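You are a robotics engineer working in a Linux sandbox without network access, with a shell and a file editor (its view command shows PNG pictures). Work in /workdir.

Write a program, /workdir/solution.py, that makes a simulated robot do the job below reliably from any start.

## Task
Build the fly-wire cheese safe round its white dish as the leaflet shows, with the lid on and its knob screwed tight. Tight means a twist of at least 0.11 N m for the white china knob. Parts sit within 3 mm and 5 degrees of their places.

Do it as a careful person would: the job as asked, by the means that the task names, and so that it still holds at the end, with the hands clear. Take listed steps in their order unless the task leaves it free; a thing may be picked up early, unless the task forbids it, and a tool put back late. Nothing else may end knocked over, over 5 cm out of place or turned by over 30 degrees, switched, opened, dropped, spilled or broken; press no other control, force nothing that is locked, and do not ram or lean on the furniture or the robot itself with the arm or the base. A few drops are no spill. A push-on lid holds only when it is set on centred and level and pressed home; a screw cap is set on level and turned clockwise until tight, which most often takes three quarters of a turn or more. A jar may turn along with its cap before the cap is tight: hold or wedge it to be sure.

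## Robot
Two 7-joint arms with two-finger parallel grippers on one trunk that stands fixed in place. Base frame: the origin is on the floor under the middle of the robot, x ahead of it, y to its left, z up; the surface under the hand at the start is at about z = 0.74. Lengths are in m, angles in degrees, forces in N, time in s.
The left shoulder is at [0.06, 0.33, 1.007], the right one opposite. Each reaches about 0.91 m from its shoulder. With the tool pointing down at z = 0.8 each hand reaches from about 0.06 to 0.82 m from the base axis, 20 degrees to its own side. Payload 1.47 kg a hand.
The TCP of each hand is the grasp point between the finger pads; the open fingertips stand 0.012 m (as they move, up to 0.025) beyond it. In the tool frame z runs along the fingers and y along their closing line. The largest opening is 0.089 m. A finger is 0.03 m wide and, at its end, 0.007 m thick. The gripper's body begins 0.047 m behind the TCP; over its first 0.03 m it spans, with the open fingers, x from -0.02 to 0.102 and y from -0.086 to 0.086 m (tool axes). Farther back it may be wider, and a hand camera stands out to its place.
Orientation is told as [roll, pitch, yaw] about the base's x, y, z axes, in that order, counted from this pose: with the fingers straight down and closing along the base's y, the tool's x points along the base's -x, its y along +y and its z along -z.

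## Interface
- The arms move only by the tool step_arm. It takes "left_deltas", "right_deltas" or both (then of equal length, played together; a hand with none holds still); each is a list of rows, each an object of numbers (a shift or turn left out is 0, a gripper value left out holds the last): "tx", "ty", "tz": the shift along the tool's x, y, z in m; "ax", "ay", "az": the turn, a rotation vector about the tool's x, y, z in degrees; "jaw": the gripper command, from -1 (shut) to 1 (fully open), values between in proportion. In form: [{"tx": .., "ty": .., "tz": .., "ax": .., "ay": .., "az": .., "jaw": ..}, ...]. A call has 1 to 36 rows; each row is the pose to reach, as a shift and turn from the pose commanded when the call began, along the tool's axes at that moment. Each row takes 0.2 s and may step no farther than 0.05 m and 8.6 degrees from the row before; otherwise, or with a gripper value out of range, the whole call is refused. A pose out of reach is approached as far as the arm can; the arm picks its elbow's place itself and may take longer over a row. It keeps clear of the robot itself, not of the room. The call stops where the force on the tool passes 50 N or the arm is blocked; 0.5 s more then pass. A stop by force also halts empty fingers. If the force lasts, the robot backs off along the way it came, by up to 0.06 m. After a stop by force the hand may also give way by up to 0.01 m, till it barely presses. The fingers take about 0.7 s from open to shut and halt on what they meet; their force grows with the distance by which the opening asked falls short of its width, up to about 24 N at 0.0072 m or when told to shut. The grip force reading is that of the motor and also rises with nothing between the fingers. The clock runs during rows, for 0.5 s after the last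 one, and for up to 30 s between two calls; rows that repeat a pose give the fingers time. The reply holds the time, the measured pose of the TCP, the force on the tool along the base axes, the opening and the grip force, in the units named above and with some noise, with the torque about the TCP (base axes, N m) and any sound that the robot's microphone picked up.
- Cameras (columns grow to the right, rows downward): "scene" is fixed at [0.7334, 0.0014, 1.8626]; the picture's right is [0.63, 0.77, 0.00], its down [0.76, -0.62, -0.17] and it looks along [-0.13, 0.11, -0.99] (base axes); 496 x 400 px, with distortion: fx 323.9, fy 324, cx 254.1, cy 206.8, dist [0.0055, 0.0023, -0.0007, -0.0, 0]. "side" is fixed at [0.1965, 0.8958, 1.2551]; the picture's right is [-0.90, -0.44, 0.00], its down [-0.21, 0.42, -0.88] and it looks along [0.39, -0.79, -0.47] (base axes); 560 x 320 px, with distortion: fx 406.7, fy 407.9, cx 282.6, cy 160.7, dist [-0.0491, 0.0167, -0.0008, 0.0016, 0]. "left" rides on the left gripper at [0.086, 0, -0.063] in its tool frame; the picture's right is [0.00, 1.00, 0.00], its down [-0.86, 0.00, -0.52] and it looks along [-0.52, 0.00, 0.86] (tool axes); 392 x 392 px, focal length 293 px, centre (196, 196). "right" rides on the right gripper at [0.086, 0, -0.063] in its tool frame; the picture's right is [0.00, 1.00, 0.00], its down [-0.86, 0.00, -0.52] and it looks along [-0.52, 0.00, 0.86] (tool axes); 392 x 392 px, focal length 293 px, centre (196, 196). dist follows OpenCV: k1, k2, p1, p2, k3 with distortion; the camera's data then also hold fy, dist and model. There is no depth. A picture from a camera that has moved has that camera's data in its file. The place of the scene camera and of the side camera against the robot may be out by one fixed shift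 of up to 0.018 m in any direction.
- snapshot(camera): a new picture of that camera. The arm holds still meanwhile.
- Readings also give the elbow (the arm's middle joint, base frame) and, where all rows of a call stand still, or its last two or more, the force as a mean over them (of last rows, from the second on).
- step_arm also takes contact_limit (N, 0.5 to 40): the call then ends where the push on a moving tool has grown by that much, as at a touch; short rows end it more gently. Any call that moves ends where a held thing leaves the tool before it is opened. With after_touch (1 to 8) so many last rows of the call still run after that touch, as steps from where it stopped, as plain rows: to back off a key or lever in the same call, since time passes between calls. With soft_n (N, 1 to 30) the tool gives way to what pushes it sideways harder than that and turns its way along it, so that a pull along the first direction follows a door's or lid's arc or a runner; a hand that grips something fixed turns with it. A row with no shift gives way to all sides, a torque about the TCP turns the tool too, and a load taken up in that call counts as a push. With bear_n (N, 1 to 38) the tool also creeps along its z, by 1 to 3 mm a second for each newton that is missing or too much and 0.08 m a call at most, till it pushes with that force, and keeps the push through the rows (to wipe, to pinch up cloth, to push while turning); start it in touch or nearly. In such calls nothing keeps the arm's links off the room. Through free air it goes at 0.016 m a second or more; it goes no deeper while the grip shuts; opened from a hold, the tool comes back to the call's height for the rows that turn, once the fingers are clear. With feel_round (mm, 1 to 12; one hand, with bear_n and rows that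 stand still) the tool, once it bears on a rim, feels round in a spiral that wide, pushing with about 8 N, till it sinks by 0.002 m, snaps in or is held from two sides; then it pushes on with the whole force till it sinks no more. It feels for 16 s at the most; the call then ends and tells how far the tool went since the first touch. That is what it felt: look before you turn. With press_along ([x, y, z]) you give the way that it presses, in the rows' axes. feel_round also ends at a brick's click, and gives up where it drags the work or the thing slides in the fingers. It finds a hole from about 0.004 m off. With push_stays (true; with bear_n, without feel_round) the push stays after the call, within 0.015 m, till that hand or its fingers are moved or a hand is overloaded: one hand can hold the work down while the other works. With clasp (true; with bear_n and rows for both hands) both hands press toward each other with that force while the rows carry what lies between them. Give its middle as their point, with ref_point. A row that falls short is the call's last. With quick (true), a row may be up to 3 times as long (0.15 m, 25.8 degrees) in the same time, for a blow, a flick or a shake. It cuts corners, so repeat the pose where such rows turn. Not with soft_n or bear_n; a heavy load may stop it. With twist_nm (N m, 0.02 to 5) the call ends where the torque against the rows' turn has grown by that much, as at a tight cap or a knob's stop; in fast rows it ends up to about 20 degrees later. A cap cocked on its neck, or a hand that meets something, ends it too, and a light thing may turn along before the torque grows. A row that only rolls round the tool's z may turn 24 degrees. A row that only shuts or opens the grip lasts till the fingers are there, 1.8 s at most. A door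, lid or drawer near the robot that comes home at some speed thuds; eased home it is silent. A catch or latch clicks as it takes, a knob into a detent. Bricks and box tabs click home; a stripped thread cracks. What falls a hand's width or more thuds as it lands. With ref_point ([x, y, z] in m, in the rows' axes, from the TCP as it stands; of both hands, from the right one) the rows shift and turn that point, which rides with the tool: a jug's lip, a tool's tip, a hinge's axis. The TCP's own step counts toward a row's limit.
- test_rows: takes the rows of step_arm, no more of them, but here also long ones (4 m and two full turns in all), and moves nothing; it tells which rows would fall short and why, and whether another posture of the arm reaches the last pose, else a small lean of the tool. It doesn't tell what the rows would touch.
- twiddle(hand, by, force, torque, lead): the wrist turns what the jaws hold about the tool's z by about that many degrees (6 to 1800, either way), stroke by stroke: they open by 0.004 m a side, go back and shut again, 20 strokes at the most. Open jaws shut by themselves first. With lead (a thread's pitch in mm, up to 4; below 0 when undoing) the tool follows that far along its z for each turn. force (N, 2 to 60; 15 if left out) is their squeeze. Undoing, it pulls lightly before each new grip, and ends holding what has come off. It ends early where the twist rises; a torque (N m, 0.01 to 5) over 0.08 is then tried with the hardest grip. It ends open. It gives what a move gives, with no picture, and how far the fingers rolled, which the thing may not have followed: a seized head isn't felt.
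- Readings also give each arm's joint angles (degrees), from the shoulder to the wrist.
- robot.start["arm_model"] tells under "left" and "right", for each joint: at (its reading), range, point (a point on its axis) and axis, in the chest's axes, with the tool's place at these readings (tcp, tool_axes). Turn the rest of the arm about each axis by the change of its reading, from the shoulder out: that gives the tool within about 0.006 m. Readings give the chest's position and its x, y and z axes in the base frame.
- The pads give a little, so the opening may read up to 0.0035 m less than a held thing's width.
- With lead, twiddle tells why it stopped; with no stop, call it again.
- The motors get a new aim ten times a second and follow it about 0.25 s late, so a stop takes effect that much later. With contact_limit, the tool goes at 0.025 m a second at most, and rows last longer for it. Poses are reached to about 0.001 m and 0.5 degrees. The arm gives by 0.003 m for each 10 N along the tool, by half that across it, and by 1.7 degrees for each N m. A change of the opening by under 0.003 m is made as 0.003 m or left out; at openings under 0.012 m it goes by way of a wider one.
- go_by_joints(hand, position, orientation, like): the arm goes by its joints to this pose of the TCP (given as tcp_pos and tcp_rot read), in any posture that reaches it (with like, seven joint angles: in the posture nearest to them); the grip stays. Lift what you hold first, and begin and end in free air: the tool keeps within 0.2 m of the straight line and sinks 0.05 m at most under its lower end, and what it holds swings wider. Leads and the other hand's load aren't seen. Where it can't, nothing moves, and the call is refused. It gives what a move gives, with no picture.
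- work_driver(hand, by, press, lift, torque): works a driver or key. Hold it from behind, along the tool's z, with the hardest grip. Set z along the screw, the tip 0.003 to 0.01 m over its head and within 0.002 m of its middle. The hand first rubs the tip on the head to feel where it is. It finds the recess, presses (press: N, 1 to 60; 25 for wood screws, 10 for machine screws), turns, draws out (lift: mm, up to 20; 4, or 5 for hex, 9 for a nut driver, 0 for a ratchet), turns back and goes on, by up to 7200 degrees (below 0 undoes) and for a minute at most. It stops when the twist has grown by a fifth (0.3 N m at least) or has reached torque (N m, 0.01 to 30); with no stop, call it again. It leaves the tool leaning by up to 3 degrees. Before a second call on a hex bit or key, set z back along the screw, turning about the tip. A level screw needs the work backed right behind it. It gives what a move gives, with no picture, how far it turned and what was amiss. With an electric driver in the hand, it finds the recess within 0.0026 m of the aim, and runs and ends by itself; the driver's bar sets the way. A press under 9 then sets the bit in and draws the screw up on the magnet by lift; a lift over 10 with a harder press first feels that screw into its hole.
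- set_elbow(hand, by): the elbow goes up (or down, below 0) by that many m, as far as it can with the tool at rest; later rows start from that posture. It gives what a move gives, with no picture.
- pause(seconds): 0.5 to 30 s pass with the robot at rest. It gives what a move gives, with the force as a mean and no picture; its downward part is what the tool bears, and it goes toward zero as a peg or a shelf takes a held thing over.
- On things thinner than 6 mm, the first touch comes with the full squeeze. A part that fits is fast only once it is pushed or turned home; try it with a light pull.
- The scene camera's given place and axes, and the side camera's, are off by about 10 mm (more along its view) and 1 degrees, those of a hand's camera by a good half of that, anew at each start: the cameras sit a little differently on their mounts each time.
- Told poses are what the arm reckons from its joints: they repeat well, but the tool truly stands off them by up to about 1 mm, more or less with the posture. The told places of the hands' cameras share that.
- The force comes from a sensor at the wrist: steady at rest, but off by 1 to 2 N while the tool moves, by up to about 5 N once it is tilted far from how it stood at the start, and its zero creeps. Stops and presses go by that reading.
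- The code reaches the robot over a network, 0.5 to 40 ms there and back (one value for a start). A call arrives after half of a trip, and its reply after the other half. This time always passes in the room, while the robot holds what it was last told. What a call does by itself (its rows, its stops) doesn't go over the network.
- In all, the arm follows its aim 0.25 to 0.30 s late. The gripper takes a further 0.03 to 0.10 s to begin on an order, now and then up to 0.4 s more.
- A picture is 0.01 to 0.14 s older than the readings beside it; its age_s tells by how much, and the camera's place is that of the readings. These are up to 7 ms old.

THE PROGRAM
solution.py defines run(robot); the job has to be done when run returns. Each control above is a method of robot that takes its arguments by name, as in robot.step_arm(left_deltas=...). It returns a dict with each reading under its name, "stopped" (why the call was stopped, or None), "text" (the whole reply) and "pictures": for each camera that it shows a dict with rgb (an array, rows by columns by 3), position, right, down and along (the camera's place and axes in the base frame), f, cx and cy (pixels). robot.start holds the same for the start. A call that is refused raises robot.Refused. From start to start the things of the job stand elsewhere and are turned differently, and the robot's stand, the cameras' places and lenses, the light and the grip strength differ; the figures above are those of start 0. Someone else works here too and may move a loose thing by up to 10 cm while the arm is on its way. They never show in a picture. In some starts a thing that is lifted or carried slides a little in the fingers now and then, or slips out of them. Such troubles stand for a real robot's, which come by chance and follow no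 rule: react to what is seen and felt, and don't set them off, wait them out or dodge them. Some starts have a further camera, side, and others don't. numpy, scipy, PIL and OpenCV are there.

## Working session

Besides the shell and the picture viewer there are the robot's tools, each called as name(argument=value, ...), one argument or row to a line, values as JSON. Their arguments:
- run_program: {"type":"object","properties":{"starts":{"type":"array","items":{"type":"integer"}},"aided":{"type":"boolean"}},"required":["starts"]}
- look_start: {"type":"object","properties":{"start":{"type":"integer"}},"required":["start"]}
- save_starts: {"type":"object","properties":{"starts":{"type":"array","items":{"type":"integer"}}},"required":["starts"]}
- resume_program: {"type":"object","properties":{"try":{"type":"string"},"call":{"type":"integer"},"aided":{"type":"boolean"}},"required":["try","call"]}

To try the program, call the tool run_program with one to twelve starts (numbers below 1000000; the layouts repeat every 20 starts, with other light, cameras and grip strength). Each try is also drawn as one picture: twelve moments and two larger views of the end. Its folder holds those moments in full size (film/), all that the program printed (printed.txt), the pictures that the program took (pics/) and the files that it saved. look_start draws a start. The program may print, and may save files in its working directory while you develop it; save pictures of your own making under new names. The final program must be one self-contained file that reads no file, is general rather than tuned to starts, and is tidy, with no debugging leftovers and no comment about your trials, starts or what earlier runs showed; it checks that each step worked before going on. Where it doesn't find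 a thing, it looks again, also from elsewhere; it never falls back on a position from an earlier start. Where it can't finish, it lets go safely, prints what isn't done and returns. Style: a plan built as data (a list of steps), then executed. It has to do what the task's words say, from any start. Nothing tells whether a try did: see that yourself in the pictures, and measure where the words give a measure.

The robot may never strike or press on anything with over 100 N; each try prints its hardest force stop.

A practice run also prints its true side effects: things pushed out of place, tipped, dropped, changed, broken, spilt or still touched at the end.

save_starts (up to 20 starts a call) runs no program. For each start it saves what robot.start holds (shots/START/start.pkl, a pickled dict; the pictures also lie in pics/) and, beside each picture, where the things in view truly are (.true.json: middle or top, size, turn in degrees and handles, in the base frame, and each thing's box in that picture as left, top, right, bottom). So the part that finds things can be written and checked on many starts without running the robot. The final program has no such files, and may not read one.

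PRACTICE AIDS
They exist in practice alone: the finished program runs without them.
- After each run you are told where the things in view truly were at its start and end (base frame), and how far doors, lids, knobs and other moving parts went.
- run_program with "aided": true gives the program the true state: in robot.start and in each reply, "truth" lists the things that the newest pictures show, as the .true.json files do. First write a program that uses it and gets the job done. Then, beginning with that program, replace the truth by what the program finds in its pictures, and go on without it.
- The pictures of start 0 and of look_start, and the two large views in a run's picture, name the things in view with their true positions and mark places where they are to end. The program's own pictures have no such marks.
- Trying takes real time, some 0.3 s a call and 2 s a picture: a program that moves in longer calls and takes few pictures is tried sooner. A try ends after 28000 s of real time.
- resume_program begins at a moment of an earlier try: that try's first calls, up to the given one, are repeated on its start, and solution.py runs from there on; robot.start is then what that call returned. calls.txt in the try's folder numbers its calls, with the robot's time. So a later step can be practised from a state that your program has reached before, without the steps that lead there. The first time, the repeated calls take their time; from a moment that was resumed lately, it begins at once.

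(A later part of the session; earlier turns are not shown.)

run_program(
  starts=[23,21,32],
)

```text
start 23: the program ran to its end; ended at 665 s after 439 calls; force stops 0; side effects: none; picture: runs/017_start23/film.png
truly, at the start (base frame, m): oak safe base middle [0.499, -0.056, 0.751], turned -102.0 degrees; grooved corner post middle [0.448, 0.254, 0.811], turned -87.0 degrees; fly-wire panel middle [0.649, 0.222, 0.798], turned -114.0 degrees; grooved corner post middle [0.451, 0.2, 0.811], turned 3.0 degrees; fly-wire panel middle [0.691, 0.204, 0.798], turned -114.0 degrees; grooved corner post middle [0.454, 0.146, 0.811], turned -87.0 degrees; fly-wire panel middle [0.733, 0.185, 0.798], turned -114.0 degrees; grooved corner post middle [0.457, 0.092, 0.811], turned -177.0 degrees; fly-wire panel middle [0.775, 0.166, 0.798], turned -114.0 degrees; white cheese dish middle [0.502, 0.393, 0.754], turned -31.0 degrees; square top frame middle [0.52, -0.262, 0.747], turned -90.0 degrees; green safe lid middle [0.723, -0.242, 0.759], turned 163.0 degrees; white china knob middle [0.553, -0.441, 0.754], turned -10.0 degrees; post rack middle [0.452, 0.173, 0.751], turned -87.0 degrees; panel rack middle [0.712, 0.194, 0.75], turned -114.0 degrees
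truly, at the end (base frame, m): oak safe base middle [0.515, -0.036, 0.751], turned -87.0 degrees; grooved corner post middle [0.59, -0.103, 0.811], turned 93.0 degrees; fly-wire panel middle [0.587, -0.032, 0.814], turned -87.0 degrees; grooved corner post middle [0.583, 0.04, 0.811], turned -177.0 degrees; fly-wire panel middle [0.518, -0.108, 0.814], turned 3.0 degrees; grooved corner post middle [0.447, -0.111, 0.811], turned 3.0 degrees; fly-wire panel middle [0.511, 0.037, 0.814], turned 3.0 degrees; grooved corner post middle [0.439, 0.032, 0.811], turned -87.0 degrees; fly-wire panel middle [0.443, -0.039, 0.814], turned -87.0 degrees; white cheese dish middle [0.515, -0.036, 0.77], turned -88.0 degrees; square top frame middle [0.515, -0.036, 0.874], turned -87.0 degrees; green safe lid middle [0.515, -0.036, 0.892], turned -178.0 degrees; white china knob middle [0.515, -0.036, 0.916], turned -2.0 degrees; living room light switch middle [0.55, -0.587, 1.15], slid to -0.0 (shut 0.0, open 0.003)
truly, parts that move: living room light switch slides from 0 (shut) to 3 (open) mm: -0 at the start, -0 to -0 on the way, -0 at the end
The cheese safe is built and its knob is tight.

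start 21: the program ran to its end; ended at 664 s after 449 calls; force stops 0; side effects: none; picture: runs/017_start21/film.png
truly, at the start (base frame, m): oak safe base middle [0.662, -0.022, 0.751], turned -89.0 degrees; grooved corner post middle [0.463, 0.309, 0.811], turned -77.0 degrees; fly-wire panel middle [0.592, 0.176, 0.798], turned -83.0 degrees; grooved corner post middle [0.476, 0.256, 0.811], turned 13.0 degrees; fly-wire panel middle [0.638, 0.182, 0.798], turned -83.0 degrees; grooved corner post middle [0.488, 0.203, 0.811], turned -77.0 degrees; fly-wire panel middle [0.683, 0.187, 0.798], turned -83.0 degrees; grooved corner post middle [0.5, 0.151, 0.811], turned -167.0 degrees; fly-wire panel middle [0.729, 0.193, 0.798], turned -83.0 degrees; white cheese dish middle [0.66, 0.388, 0.754], turned 171.0 degrees; square top frame middle [0.502, -0.28, 0.747], turned -5.0 degrees; green safe lid middle [0.762, -0.354, 0.759], turned 156.0 degrees; white china knob middle [0.726, -0.194, 0.754], turned 59.0 degrees; post rack middle [0.482, 0.23, 0.751], turned -77.0 degrees
truly, at the end (base frame, m): oak safe base middle [0.564, -0.041, 0.751], turned -89.0 degrees; grooved corner post middle [0.637, -0.113, 0.811], turned 90.0 degrees; fly-wire panel middle [0.637, -0.041, 0.814], turned -90.0 degrees; grooved corner post middle [0.636, 0.031, 0.811], turned -179.0 degrees; fly-wire panel middle [0.565, -0.113, 0.814], turned 0.0 degrees; grooved corner post middle [0.493, -0.114, 0.811], turned 1.0 degrees; fly-wire panel middle [0.564, 0.031, 0.814], turned -180.0 degrees; grooved corner post middle [0.492, 0.03, 0.811], turned -89.0 degrees; fly-wire panel middle [0.492, -0.041, 0.814], turned 90.0 degrees; white cheese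 dish middle [0.565, -0.041, 0.77], turned 172.0 degrees; square top frame middle [0.564, -0.041, 0.874], turned 0.0 degrees; green safe lid middle [0.564, -0.041, 0.892], turned 179.0 degrees; white china knob middle [0.564, -0.041, 0.916], turned 62.0 degrees; living room light switch middle [0.55, -0.537, 1.15], slid to -0.0 (shut 0.0, open 0.003)
truly, parts that move: living room light switch slides from 0 (shut) to 3 (open) mm: -0 at the start, -0 to -0 on the way, -0 at the end
slide panel 2 into the grooves: it found no way there; nothing moved
The cheese safe is built and its knob is tight.

start 32: the program ran to its end; ended at 493 s after 318 calls; force stops 0; side effects: cs panel0 is still touched; picture: runs/017_start32/film.png
truly, at the start (base frame, m): oak safe base middle [0.685, -0.132, 0.751], turned 85.0 degrees; grooved corner post middle [0.44, 0.211, 0.811], turned -70.0 degrees; fly-wire panel middle [0.627, 0.115, 0.798], turned -71.0 degrees; grooved corner post middle [0.458, 0.161, 0.811], turned 20.0 degrees; fly-wire panel middle [0.671, 0.129, 0.798], turned -71.0 degrees; grooved corner post middle [0.477, 0.11, 0.811], turned -70.0 degrees; fly-wire panel middle [0.714, 0.144, 0.798], turned -71.0 degrees; grooved corner post middle [0.495, 0.059, 0.811], turned -160.0 degrees; fly-wire panel middle [0.758, 0.159, 0.798], turned -71.0 degrees; white cheese dish middle [0.675, 0.324, 0.754], turned 175.0 degrees; square top frame middle [0.476, -0.182, 0.747], turned 177.0 degrees; green safe lid middle [0.743, -0.439, 0.759], turned 165.0 degrees; white china knob middle [0.608, -0.406, 0.754], turned 61.0 degrees; post rack middle [0.467, 0.135, 0.751], turned -70.0 degrees
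truly, at the end (base frame, m): oak safe base middle [0.525, -0.113, 0.751], turned 85.0 degrees; grooved corner post middle [0.591, -0.191, 0.811], turned 85.0 degrees; fly-wire panel middle [0.59, 0.013, 1.138], turned -90.0 degrees; grooved corner post middle [0.603, -0.047, 0.811], turned 175.0 degrees; fly-wire panel middle [0.671, 0.129, 0.798], turned -71.0 degrees; grooved corner post middle [0.448, -0.179, 0.811], turned -4.0 degrees; fly-wire panel middle [0.714, 0.144, 0.798], turned -71.0 degrees; grooved corner post middle [0.46, -0.035, 0.811], turned -95.0 degrees; fly-wire panel middle [0.758, 0.159, 0.798], turned -71.0 degrees; white cheese dish middle [0.526, -0.113, 0.77], turned 170.0 degrees; square top frame middle [0.551, -0.424, 0.764], turned 87.0 degrees; green safe lid middle [0.743, -0.439, 0.759], turned 165.0 degrees; white china knob middle [0.608, -0.406, 0.755], turned 61.0 degrees; living room light switch middle [0.55, -0.637, 1.15], slid to -0.0 (shut 0.0, open 0.003)
truly, parts that move: living room light switch slides from 0 (shut) to 3 (open) mm: -0 at the start, -0 to -0 on the way, -0 at the end
set the base within reach: the frame is not where it was
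slide panel 1 into the grooves: it found no way there; nothing moved
slide panel 1 into the grooves: a place is out of the left arm's reach
slide panel 1 into the grooves: a place is out of the left arm's reach
Not done: slide panel 1 into the grooves; slide panel 2 into the grooves; slide panel 3 into the grooves; slide panel 4 into the grooves; set the top frame on the pegs; put the lid on; set the knob on its stud; screw the knob tight; take the hands clear
```

```bash
cd /workdir && wc -l src/*.py && cat src/00_head.py src/10_shapes.py src/20_vision.py src/30_search.py
```

```text
   67 src/00_head.py
  188 src/10_shapes.py
  153 src/20_vision.py
   97 src/30_search.py
  129 src/40_geometry.py
   71 src/50_arm.py
   52 src/55_parts.py
  158 src/60_scene.py
  136 src/70_planning.py
  216 src/80_skills.py
  157 src/90_plan.py
 1424 total
"""Builds the fly-wire cheese safe: dish, four posts, four panels, top frame, lid and knob.

Things are found by their colours and then measured by fitting their edges to the pictures of the
hand cameras. Grips and ways are chosen for reach and clearance. Lengths are in m, angles in degrees.
"""
from itertools import product

import cv2
import numpy as np
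from scipy.spatial.transform import Rotation

TABLE = 0.74
UP = np.array([0.0, 0.0, 1.0])


class Trouble(Exception):
    """A step has not worked."""


# ---------------------------------------------------------------------------------------- poses

def pose(x=0.0, y=0.0, z=0.0, yaw=0.0, pitch=0.0, roll=0.0):
    """The 4 x 4 matrix of a shift and of turns about x, y and z."""
    (cy, cp, cr), (sy, sp, sr) = (f(np.radians([yaw, pitch, roll])) for f in (np.cos, np.sin))
    return np.array([[cy * cp, cy * sp * sr - sy * cr, cy * sp * cr + sy * sr, x],
                     [sy * cp, sy * sp * sr + cy * cr, sy * sp * cr - cy * sr, y],
                     [-sp, cp * sr, cp * cr, z],
                     [0.0, 0.0, 0.0, 1.0]])


def inverse(m):
    out = np.eye(4)
    out[:3, :3] = m[:3, :3].T
    out[:3, 3] = -m[:3, :3].T @ m[:3, 3]
    return out


def carry(m, points):
    return np.asarray(points) @ m[:3, :3].T + m[:3, 3]


def shifted(m, by):
    out = m.copy()
    out[:3, 3] += by
    return out


def unit(v):
    return v / np.maximum(np.linalg.norm(v, axis=-1, keepdims=True), 1e-12)


def yaw_of(m):
    return np.degrees(np.arctan2(m[1, 0], m[0, 0]))


def lean_of(m):
    return np.degrees(np.arccos(np.clip(m[2, 2], -1, 1)))


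def apart(a, b):
    """The distance and the angle between two poses."""
    cosine = (np.trace(a[:3, :3].T @ b[:3, :3]) - 1) / 2
    return np.linalg.norm(a[:3, 3] - b[:3, 3]), np.degrees(np.arccos(np.clip(cosine, -1, 1)))


def spread(low, high, step):
    return np.linspace(low, high, max(2, int(np.ceil(abs(high - low) / step)) + 1))


# --------------------------------------------------------------------------------------- shapes

def rectangle(hx, hy, x=0.0, y=0.0):
    return [(x + hx, y + hy), (x - hx, y + hy), (x - hx, y - hy), (x + hx, y - hy)]


def circle(radius, sides, x=0.0, y=0.0):
    radius /= np.cos(np.pi / sides)
    return [(x + radius * np.cos(a), y + radius * np.sin(a)) for a in np.arange(sides) * 2 * np.pi / sides]


class Shape:
    """What a camera sees of a thing (edges and round flanks) and the blocks that it fills."""

    def __init__(self, colour, spacing=0.004, rounding=0.0004, hollow=False):
        self.colour, self.spacing, self.rounding, self.hollow = colour, spacing, rounding, hollow
        self.edges = np.zeros((0, 4, 3))
        self.flanks = np.zeros((0, 4))
        self.blocks = np.zeros((0, 2, 3))

    def edge(self, a, b, face, other):
        """An edge between two faces, each given as its normal times its width."""
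        a, b = np.array(a, float), np.array(b, float)
        length = np.linalg.norm(b - a)
        count = max(1, int(round((length - 0.002) / self.spacing)))
        rows = [[a + (b - a) * (0.5 + ((i + 0.5) / count - 0.5) * (1 - 0.002 / length)), unit(b - a), face, other]
                for i in range(count)]
        self.edges = np.concatenate([self.edges, rows])
        return self

    def mark(self, a, b, face):
        """A line that shows wherever one face does."""
        return self.edge(a, b, face, face)

    def prism(self, outline, low, high, parts="top", brim=0.02):
        """Edges of an upright prism; a clockwise outline makes a hole."""
        corners = np.c_[outline, np.zeros(len(outline))]
        sides = np.roll(corners, -1, 0) - corners
        normals = unit(np.cross(sides, UP))
        for i, (corner, side, normal) in enumerate(zip(corners, sides, normals)):
            if "top" in parts:
                self.edge(corner + high * UP, corner + side + high * UP, brim * UP, normal * (high - low))
            if "foot" in parts:
                self.edge(corner + low * UP, corner + side + low * UP, -brim * UP, normal * (high - low))
            if "sides" in parts and np.cross(sides[i - 1], side)[2] > 0:
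                self.edge(corner + low * UP, corner + high * UP, normal * np.linalg.norm(side),
                          normals[i - 1] * np.linalg.norm(sides[i - 1]))
        return self

    def flank(self, profile):
        """A surface of revolution from (radius, height) points, foot first."""
        rows = []
        for (r0, z0), (r1, z1) in zip(profile, profile[1:]):
            count = max(1, int(np.hypot(r1 - r0, z1 - z0) / 0.0015))
            rows += [[r0 + (r1 - r0) * t, z0 + (z1 - z0) * t, *unit(np.array([z1 - z0, r0 - r1]))]
                     for t in (np.arange(count) + 0.5) / count]
        self.flanks = np.concatenate([self.flanks, rows])
        return self

    def block(self, hx, hy, low, high, x=0.0, y=0.0):
        self.blocks = np.concatenate([self.blocks, [[[x, y, (low + high) / 2], [hx, hy, (high - low) / 2]]]])
        return self

    def disc(self, radius, low, high):
        for angle in np.radians([20, 45, 70]):
            self.block(radius * np.cos(angle), radius * np.sin(angle), low, high)
        return self

    def corners(self, place):
        """The corners of each block."""
        return carry(place, self.blocks[:, :1] + self.blocks[:, 1:] * np.array(list(product((-1, 1), repeat=3))))

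    def outline(self, eye, focal):
        """Points and directions of the lines that show to an eye given in the shape's frame."""
        point, along, face, other = self.edges.transpose(1, 0, 2)
        view = unit(eye - point)
        slant = np.linalg.norm(np.cross(along, view), axis=1)
        scale = focal / np.linalg.norm(eye - point, axis=1) / np.maximum(slant, 0.05)
        widths = np.array([(face * view).sum(1), (other * view).sum(1)]) * scale
        shown = (widths > 2.5).any(0) & ~((widths > 0.5) & (widths < 2.5)).any(0) & (slant > 0.15)
        corner = unit(face) + unit(other)
        across = unit(np.cross(along, view))
        across *= np.sign((across * corner).sum(1, keepdims=True))
        bulge = np.where((widths > 0).all(0)[:, None], unit(corner), across)
        points, ways = [(point + self.rounding * (bulge - corner))[shown]], [along[shown]]
        radius, height, out, up = self.flanks.T
        cosine = (radius - up * (eye[2] - height) / np.maximum(out, 1e-6)) / max(np.hypot(*eye[:2]), 1e-6)
        for sign in (-1, 1):
            angle = np.arctan2(eye[1], eye[0]) + sign * np.arccos(np.clip(cosine, -1, 1))
            point = np.c_[radius * np.cos(angle), radius * np.sin(angle), height]
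            normal = np.c_[out * np.cos(angle), out * np.sin(angle), up]
            points.append(point[np.abs(cosine) < 1])
            ways.append(unit(np.cross(normal, eye - point))[np.abs(cosine) < 1])
        return np.concatenate(points), np.concatenate(ways)


BASE_TOP, RECESS_DEPTH, RECESS_RADIUS, PITCH = 0.022, 0.006, 0.0305, 0.072
POST_LENGTH, TENON, PEG = 0.105, 0.016, 0.01
PANEL_HALF, PANEL_HEIGHT = 0.0665, 0.104
FRAME_TOP, PLUG, PLATE_TOP, BOSS_TOP, STUD_TOP = 0.014, 0.007, 0.015, 0.027, 0.039
DISH_RADIUS, DISH_TOP, KNOB_RADIUS = 0.0472, 0.0282, 0.016
CORNERS = [(-PITCH, -PITCH), (PITCH, -PITCH), (PITCH, PITCH), (-PITCH, PITCH)]
POST_SLOTS = [pose(x, 0, 0.022) for x in (-0.081, -0.027, 0.027, 0.081)]
PANEL_SLOTS = [pose(0, y, 0.006) for y in (-0.069, -0.023, 0.023, 0.069)]


def make_shapes():
    base = Shape("oak").prism(rectangle(0.09, 0.09), 0, BASE_TOP).block(0.09, 0.09, 0, BASE_TOP)
    base.prism(circle(RECESS_RADIUS, 32)[::-1], BASE_TOP - RECESS_DEPTH, BASE_TOP)
    frame = Shape("oak").prism(rectangle(0.085, 0.085), 0, FRAME_TOP).prism(rectangle(0.06, 0.06)[::-1], 0, FRAME_TOP)
    for x, y in CORNERS:
        base.spacing = 0.002
        base.prism(rectangle(0.0062, 0.0062, x, y)[::-1], 0, BASE_TOP)
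        frame.prism(circle(0.0038, 8, x, y)[::-1], 0, FRAME_TOP)
    for side in (-0.0725, 0.0725):
        frame.block(0.085, 0.0125, 0, FRAME_TOP, y=side).block(0.0125, 0.085, 0, FRAME_TOP, x=side)

    half, groove, floor = 0.01, 0.0036, 0.005
    section = [(-half, -half), (half, -half), (half, -groove), (floor, -groove), (floor, groove), (half, groove),
               (half, half), (groove, half), (groove, floor), (-groove, floor), (-groove, half), (-half, half)]
    post = Shape("oak", 0.0015, 0.0002).prism(section, 0, POST_LENGTH, "top foot")
    post.prism(rectangle(0.0058, 0.0058), -TENON, 0, "foot")
    post.spacing = 0.006
    post.prism(section, 0, POST_LENGTH, "sides").block(half, half, 0, POST_LENGTH)
    post.flank([(0.0035, POST_LENGTH + 0.001), (0.0035, POST_LENGTH + 0.007), (0.002, POST_LENGTH + PEG)])
    post.block(0.003, 0.003, POST_LENGTH, POST_LENGTH + PEG).block(0.0058, 0.0058, -TENON, 0)

    thick, stile, bevel = 0.003, 0.014, 0.0014
    panel = Shape("green", 0.004, 0.0008).block(PANEL_HALF, thick, 0, PANEL_HEIGHT)
    for y in (-thick, thick):
        for z, up in ((0, -1), (PANEL_HEIGHT, 1)):
            panel.edge((-PANEL_HALF, y, z), (PANEL_HALF, y, z), 2 * thick * up * UP, (0, 30 * y, 0))
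    panel.prism(rectangle(PANEL_HALF, thick), 0, PANEL_HEIGHT, "sides")
    panel.spacing = 0.0005
    for sign in (-1, 1):
        end, inner, top = sign * PANEL_HALF, sign * (PANEL_HALF - stile), (0, 0, 0.1)
        panel.mark((end, -thick, PANEL_HEIGHT - bevel), (end, thick, PANEL_HEIGHT - bevel), top)
        panel.mark((inner, -thick, PANEL_HEIGHT), (inner, thick, PANEL_HEIGHT), top)
        panel.mark((end, -thick, bevel), (end, thick, bevel), (sign * 0.03, 0, 0))

    lid = Shape("green", 0.004, 0.0015).prism(rectangle(0.075, 0.075), PLUG, PLATE_TOP, "top foot")
    lid.flank([(0.012, PLATE_TOP + 0.001), (0.012, BOSS_TOP - 0.001)])
    lid.flank([(0.003, BOSS_TOP + 0.001), (0.003, STUD_TOP - 0.002)])
    lid.block(0.075, 0.075, PLUG, PLATE_TOP).block(0.059, 0.059, 0, PLUG)
    lid.block(0.009, 0.009, PLATE_TOP, BOSS_TOP).block(0.002, 0.002, BOSS_TOP, STUD_TOP)

    dish = Shape("white", rounding=0, hollow=True).prism(circle(DISH_RADIUS, 48), 0.008, DISH_TOP)
    dish.prism(circle(0.0253, 24), -0.02, 0.0064)
    dish.block(0.021, 0.021, 0, 0.008).disc(DISH_RADIUS - 0.001, 0.008, DISH_TOP)

    knob = Shape("white", 0.002, 0.0008).prism(circle(KNOB_RADIUS, 32), 0.0145, 0.023, "foot")
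    knob.flank([(0.011, 0.001), (0.011, 0.012)]).flank([(KNOB_RADIUS, 0.0155), (KNOB_RADIUS, 0.023)])
    knob.flank([(KNOB_RADIUS * np.cos(a) ** 0.6, 0.023 + 0.006 * np.sin(a) ** 0.9) for a in np.linspace(0, 1.5, 40)])
    knob.block(0.008, 0.008, 0, 0.0145).disc(KNOB_RADIUS - 0.0005, 0.0145, 0.026)

    post_rack = Shape("brown", 0.005).prism(rectangle(0.1, 0.03), 0, 0.022).block(0.1, 0.03, 0, 0.022)
    panel_rack = Shape("brown", 0.005).prism(rectangle(0.08, 0.085), 0, 0.02).block(0.08, 0.085, 0, 0.02)
    leaflet = Shape("paper")
    for height in np.arange(0.01, 0.27, 0.02):
        leaflet.block(0.0075, 0.21, height - 0.01, height + 0.01, x=0.7 * height)
    return dict(base=base, frame=frame, post=post, panel=panel, lid=lid, dish=dish, knob=knob,
                post_rack=post_rack, panel_rack=panel_rack, leaflet=leaflet)


SHAPES = make_shapes()
WIDEST = 0.0887


def fingertip(opening):
    """How far the fingertips stand beyond the TCP."""
    return np.interp(opening, [0, 0.012, 0.025, 0.04, 0.06, 0.075, WIDEST],
                     [0.0245, 0.0253, 0.0253, 0.0242, 0.0213, 0.0174, 0.0123])


def finger_shape(opening):
    """The two fingers, in the tool's frame."""
    shape, tip, half = Shape("black", 0.0015, 0), fingertip(opening), opening / 2
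    for sign in (-1, 1):
        inner, outer, inward = sign * half, sign * (half + 0.0069), (0, -sign * 0.03, 0)
        shape.edge((-0.014, inner, tip - 0.036), (-0.014, inner, tip - 0.005), inward, (-0.03, 0, 0))
        shape.edge((-0.01, inner, tip - 0.002), (0.01, inner, tip - 0.002), inward, 0.03 * UP)
        shape.edge((0.0165, outer, tip - 0.016), (0.0165, outer, tip - 0.004), (0.03, 0, 0), (0, sign * 0.03, 0))
        shape.block(0.0168, 0.0042, tip - 0.046, tip + 0.002, y=sign * (half + 0.0034))
        shape.block(0.012, 0.004, tip - 0.05, tip - 0.004, y=sign * (half + 0.01))
        shape.block(0.02, 0.014, tip - 0.065, tip - 0.042, y=sign * (half + 0.016))
    return shape


# ------------------------------------------------------------------------------------- pictures

class Picture:
    """A picture from the camera of an arm, with the things that the arm carried in it."""

    def __init__(self, data, arm, load=()):
        self.rgb, self.arm, self.tool = np.asarray(data["rgb"]), arm, arm.place
        self.focal, self.centre = data["f"], np.array([data["cx"], data["cy"]]) - 0.5
        self.fingers, self.load = finger_shape(arm.opening), {thing: thing.place for thing in load}
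        colours = cv2.cvtColor(self.rgb.astype(np.float32), cv2.COLOR_RGB2YCrCb) * np.float32([1, 2, 2])
        self.colours = cv2.GaussianBlur(colours, (0, 0), 0.7)
        steps = np.linalg.norm(self.colours[1:] - self.colours[:-1], axis=2)
        self.grain = max(1.0, float(np.median(steps)))

    @property
    def camera(self):
        return self.tool @ self.arm.mount

    def hand(self, without=()):
        """The fingers and their load, as (shape, pose) pairs."""
        return [(self.fingers, self.tool)] + [(t.shape, place) for t, place in self.load.items() if t not in without]

    def pixels(self, seen):
        """Where points given in the camera's frame show."""
        return seen[..., :2] / np.maximum(seen[..., 2:], 1e-3) * self.focal + self.centre

    def project(self, points):
        return self.pixels(carry(inverse(self.camera), points))

    def inside(self, pixels, border=2):
        return ((pixels > border) & (pixels < np.array(self.rgb.shape[1::-1]) - 1 - border)).all(-1)

    def edges(self, pixels, normals, reach):
        """Across lines, at half pixels out to `reach`: where the colour's steps lie, and how steep they are."""
        offsets = np.arange(-reach - 1, reach + 1.25, 0.5)
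        line = pixels[:, None] + normals[:, None] * offsets[:, None]
        along = (normals[:, ::-1] * (-1, 1))[:, None]
        runs = sum(sample(self.colours, line + k * along, cv2.INTER_CUBIC) for k in (-1.2, 0, 1.2)) / 3
        steep = np.linalg.norm(runs[:, 2:] - runs[:, :-2], axis=2) / self.grain
        left, middle, right = steep[:, :-2], steep[:, 1:-1], steep[:, 2:]
        exact = np.clip(0.25 * (left - right) / np.minimum(left - 2 * middle + right, -1e-6), -0.5, 0.5)
        return offsets[2:-2] + exact, middle * (middle >= right) * (middle > left)


def clearness(steep):
    return np.clip((steep - 1.3) / 2, 0, 1)


def sample(image, pixels, way=cv2.INTER_LINEAR):
    pixels = np.clip(pixels, -1e4, 1e4).astype(np.float32)
    return cv2.remap(image, pixels[..., 0], pixels[..., 1], way, borderMode=cv2.BORDER_REPLICATE)


def hidden(points, eye, things):
    """Which points lie behind the blocks of (shape, pose) pairs."""
    covered = np.zeros(len(points), bool)
    for shape, place in things:
        back = inverse(place)
        start = carry(back, points)
        way = carry(back, eye) - start
        way = np.where(np.abs(way) < 1e-9, 1e-9, way)[:, None]
        middle, half = shape.blocks[:, 0] - start[:, None], shape.blocks[:, 1] - 0.0006
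        a, b = (middle - half) / way, (middle + half) / way
        enter, leave = np.minimum(a, b).max(2), np.maximum(a, b).min(2)
        covered |= ((leave > np.maximum(enter, 0)) & (enter < 1)).any(1)
    return covered


class Fit:
    """Fits shapes to the edges in pictures.

    `layout(x)` gives a (picture, camera, shape, pose) row for each sight, and `doubt` tells how far
    each entry of x may be from zero. `cover` tells, for each picture, what else may hide something.
    """

    def __init__(self, layout, doubt, cover, search=True):
        self.layout, self.doubt, self.cover = layout, np.array(doubt, float), cover
        self.x = np.zeros(len(self.doubt))
        self.support, self.count, self.shares = 0.0, 0, []
        self.error = self.doubt.copy()
        for width in (1.0, 0.35) if search else ():
            self.scan(width)
        for reach in (3.0, 2.0, 1.5, 1.5):
            self.refine(reach)

    def lines(self):
        """The lines in view: picture, pixels, normals and how far each entry of x moves them."""
        rows = self.layout(self.x)
        steps = [self.layout(self.x + step) for step in np.diag(self.doubt * 1e-3)]
        for i, (picture, camera, shape, place) in enumerate(rows):
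            points, ways = shape.outline(carry(inverse(place), camera[:3, 3]), picture.focal)
            things = [(s, p) for other, _, s, p in rows if other is picture] + self.cover[picture]
            if shape is not picture.fingers:
                shown = ~hidden(carry(place, points), camera[:3, 3], [t for t in things if not (shape.hollow and t[0] is shape)])
                points, ways = points[shown], ways[shown]
            seen = inverse(camera) @ place
            shown = picture.inside(picture.pixels(carry(seen, points)), 3)
            points, ways = points[shown], ways[shown]
            pixels = picture.pixels(carry(seen, points))
            normals = unit(picture.pixels(carry(seen, points + 1e-4 * ways)) - pixels)[:, ::-1] * (-1, 1)
            moved = [picture.pixels(carry(inverse(step[i][1]) @ step[i][3], points)) for step in steps]
            yield picture, pixels, normals, np.array([((m - pixels) * normals).sum(1) for m in moved]).T * 1e3

    def scan(self, width):
        """Tries many values of x at once and keeps the one that lays most lines on edges."""
        lines = [line for line in self.lines() if len(line[1])]
        if not lines:
            return
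        slopes = np.concatenate([line[3] for line in lines]).astype(np.float32)
        reach = int(np.clip(2.5 * width * np.percentile(np.linalg.norm(slopes, axis=1), 90), 3, 60))
        steep = np.concatenate([picture.edges(pixels, normals, reach)[1] for picture, pixels, normals, _ in lines])
        pick = np.arange(0, len(steep), 1 + len(steep) // 400)
        marks = np.pad(clearness(steep[pick]) * (0.7 + 0.3 * steep[pick] / (steep[pick] + 6)), ((0, 0), (8, 8)))
        index = np.arange(marks.shape[1])
        random, now = np.random.default_rng(0), self.x / self.doubt
        best = np.zeros((1, len(now)))
        for size, blur in ((1.0, 0.06), (0.4, 0.035), (0.15, 0.02), (0.05, 0.01), (0.02, 0.005)):
            tries = random.normal(size=(4000, len(now))) * size * width + best[random.integers(len(best), size=4000)]
            tries = np.concatenate([best, tries]).astype(np.float32)
            bell = np.exp(-0.5 * ((index - index[:, None]) / max(1.2, 2 * blur * reach)) ** 2)
            near = np.minimum(marks @ bell, 1).astype(np.float32)
            at = np.clip(np.rint(2 * (tries @ slopes[pick].T + reach) + 8), 0, len(index) - 1).astype(int)
            score = near[np.arange(len(pick)), at].mean(1) - 0.003 * ((tries + now) ** 2).sum(1)
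            best = tries[np.argsort(-score)[:40]]
        self.x = self.x + best[0] * self.doubt

    def refine(self, reach):
        """Moves the lines onto the nearest edges, by robust least squares."""
        slopes, misses, found, owner = [], [], [], []
        for i, (picture, pixels, normals, slope) in enumerate(self.lines()):
            if len(pixels):
                offsets, steep = picture.edges(pixels, normals, reach)
                at = np.arange(len(pixels)), (np.sqrt(steep) * np.exp(-(offsets / (reach + 0.5)) ** 2)).argmax(1)
                misses.append(offsets[at])
                found.append(clearness(steep[at]))
                slopes.append(slope)
                owner.append(np.full(len(pixels), i))
        if not slopes:
            return
        slopes, misses, found, owner = map(np.concatenate, (slopes, misses, found, owner))
        now, step = self.x / self.doubt, np.zeros(len(self.x))
        for _ in range(6):
            weights = 2 * found / (1 + ((misses - slopes @ step) / (0.25 * reach)) ** 2)
            normal = slopes.T @ (weights[:, None] * slopes) + np.eye(len(step))
            step = np.linalg.solve(normal, slopes.T @ (weights * misses) - now)
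        self.x = self.x + step * self.doubt
        self.error = np.sqrt(np.diag(np.linalg.inv(normal))) * self.doubt
        good = found * (np.abs(misses - slopes @ step) < 0.8)
        self.support, self.count = good.mean(), len(good)
        self.shares = [(good[owner == i].sum() / max(1, (owner == i).sum()), (owner == i).sum())
                       for i in range(len(self.layout(self.x)))]
# ---------------------------------------------------------------------------- finding by colour

CELL = 0.004
GRID = np.stack(np.meshgrid(np.arange(0.15, 1.15, CELL), np.arange(-0.76, 0.76, CELL), TABLE, indexing="ij"), -1)[:, :, 0]
# Warmth, greenness and brightness against the table's, and how much each of them varies.
COLOURS = {"oak": ((0.42, 0.04, 0.0), (0.12, 0.06, 0.35)), "green": ((-0.06, 0.16, -0.1), (0.12, 0.06, 0.4)),
           "brown": ((0.23, 0.0, -0.4), (0.11, 0.05, 0.18)), "white": ((0.05, 0.0, 0.25), (0.06, 0.04, 0.12)),
           "paper": ((0.09, 0.0, 0.25), (0.05, 0.03, 0.15)), "table": ((0.0, 0.0, 0.0), (0.05, 0.03, 0.3))}


def tints(picture):
    """The warmth, greenness and brightness of each pixel against those of the table round it."""
    red, green, blue = np.moveaxis(np.log(cv2.GaussianBlur(picture.rgb.astype(np.float32), (0, 0), 0.8) + 6), -1, 0)
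    tint = np.stack([red - blue, green - (red + blue) / 2, (red + green + blue) / 3], -1)
    plain = tint[tint[..., 2] > np.percentile(tint[..., 2], 90) - 0.6]
    plain = plain[plain[:, 1] < np.percentile(plain[:, 1], 75)]
    tint -= np.median(plain[plain[:, 0] < np.percentile(plain[:, 0], 40)], axis=0)
    bare = (np.abs(tint) < (0.03, 0.03, 0.5)).all(-1).astype(np.float32)
    tint[..., 2] -= cv2.GaussianBlur(bare * tint[..., 2], (0, 0), 25) / (cv2.GaussianBlur(bare, (0, 0), 25) + 0.02)
    return tint


def uncovered(picture, things):
    """Which pixels show none of the (shape, pose) pairs."""
    mask = np.ones(picture.rgb.shape[:2], np.float32)
    for shape, place in list(things) + picture.hand():
        for corners in picture.project(shape.corners(place)):
            cv2.fillConvexPoly(mask, cv2.convexHull(np.clip(corners, -2000, 2000).astype(np.int32)), 0)
    return cv2.erode(mask, np.ones((5, 5)))


class Overview:
    """Maps of the table's colours from pictures taken high above it, without the things that are known."""

    def __init__(self, pictures, known=()):
        self.views = [(picture, tints(picture), uncovered(picture, known)) for picture in pictures]
        self.table = np.ones(GRID.shape[:2], bool)
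        bare = self.likeness("table") - 0.25
        for axis in (0, 1, 0):
            sums = np.r_[0, np.cumsum((bare * self.table.any(1 - axis, keepdims=True)).sum(axis))]
            end = np.argmax(sums - np.minimum.accumulate(sums))
            run = (np.arange(len(sums) - 1) >= sums[:end + 1].argmin()) & (np.arange(len(sums) - 1) < end)
            self.table = self.table.any(1 - axis, keepdims=True) & np.expand_dims(run, axis)

    def leave_out(self, things):
        self.views = [(picture, tint, mask * uncovered(picture, things)) for picture, tint, mask in self.views]

    def likeness(self, colour, height=0.0):
        """How well each cell, taken at a height over the table, matches a colour; 0 where it was not seen."""
        middle, width = map(np.float32, COLOURS[colour])
        total, weight = 0.0, 0.05
        for picture, tint, mask in self.views:
            pixels = picture.project(GRID + height * UP)
            seen = sample(mask, pixels) * picture.inside(pixels)
            total = total + seen * sample(np.exp(-0.5 * (((tint - middle) / width) ** 2).sum(-1)), pixels)
            weight = weight + seen
        return (total / weight).astype(np.float32)

    def candidates(self, things, yaws, count=3):
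        """The best (score, pose) pairs for a group of (shape, pose) pairs that stands on the table."""
        maps, best, best_yaw = {}, np.full(GRID.shape[:2], -1.0), np.zeros(GRID.shape[:2])
        for yaw in yaws:
            score = 0
            for layer, kernel in stencils([(shape, pose(yaw=yaw) @ place) for shape, place in things]).items():
                if layer not in maps:
                    maps[layer] = self.likeness(*layer)
                score = score + cv2.filter2D(maps[layer], -1, kernel, borderType=cv2.BORDER_CONSTANT)
            best_yaw[score > best] = yaw
            best = np.maximum(best, score)
        found, best = [], np.where(self.table, best, -1)
        for _ in range(count):
            at = np.unravel_index(best.argmax(), best.shape)
            found.append((best[at], pose(*GRID[at], best_yaw[at])))
            best[np.linalg.norm(GRID - GRID[at], axis=2) < 0.03] = -1
        return found


def stencils(things):
    """For each colour and height in a group's top view, a filter that weighs its patch against the brim round it."""
    tops = sorted(((corners[:, 2].max(), shape.colour, corners[:, :2]) for shape, place in things
                   for corners in shape.corners(place)), key=lambda top: top[0])
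    half = int(max(np.abs(outline).max() for _, _, outline in tops) / CELL) + 5
    layers, labels = [], np.full((2 * half + 1, 2 * half + 1), -1, np.int32)
    for height, colour, outline in tops:
        layer = colour, round(height / 0.015) * 0.015
        layers += [layer] * (layer not in layers)
        hull = cv2.convexHull(np.rint((outline[:, ::-1] / CELL + half) * 16).astype(np.int32))
        cv2.fillConvexPoly(labels, hull, layers.index(layer), shift=4)
    filters, total = {}, 0.0
    for i, layer in enumerate(layers):
        patch = labels == i
        alike = np.isin(labels, [j for j, other in enumerate(layers) if other[0] == layer[0]])
        brim = cv2.dilate(patch.astype(np.uint8), np.ones((9, 9))) * ~alike
        if brim.any() and layer[1] < 0.2:
            weight = min(patch.sum(), brim.sum())
            filters[layer], total = (patch / patch.sum() - brim / brim.sum()) * weight, total + weight
    return {layer: np.float32(kernel / total) for layer, kernel in filters.items()}
```

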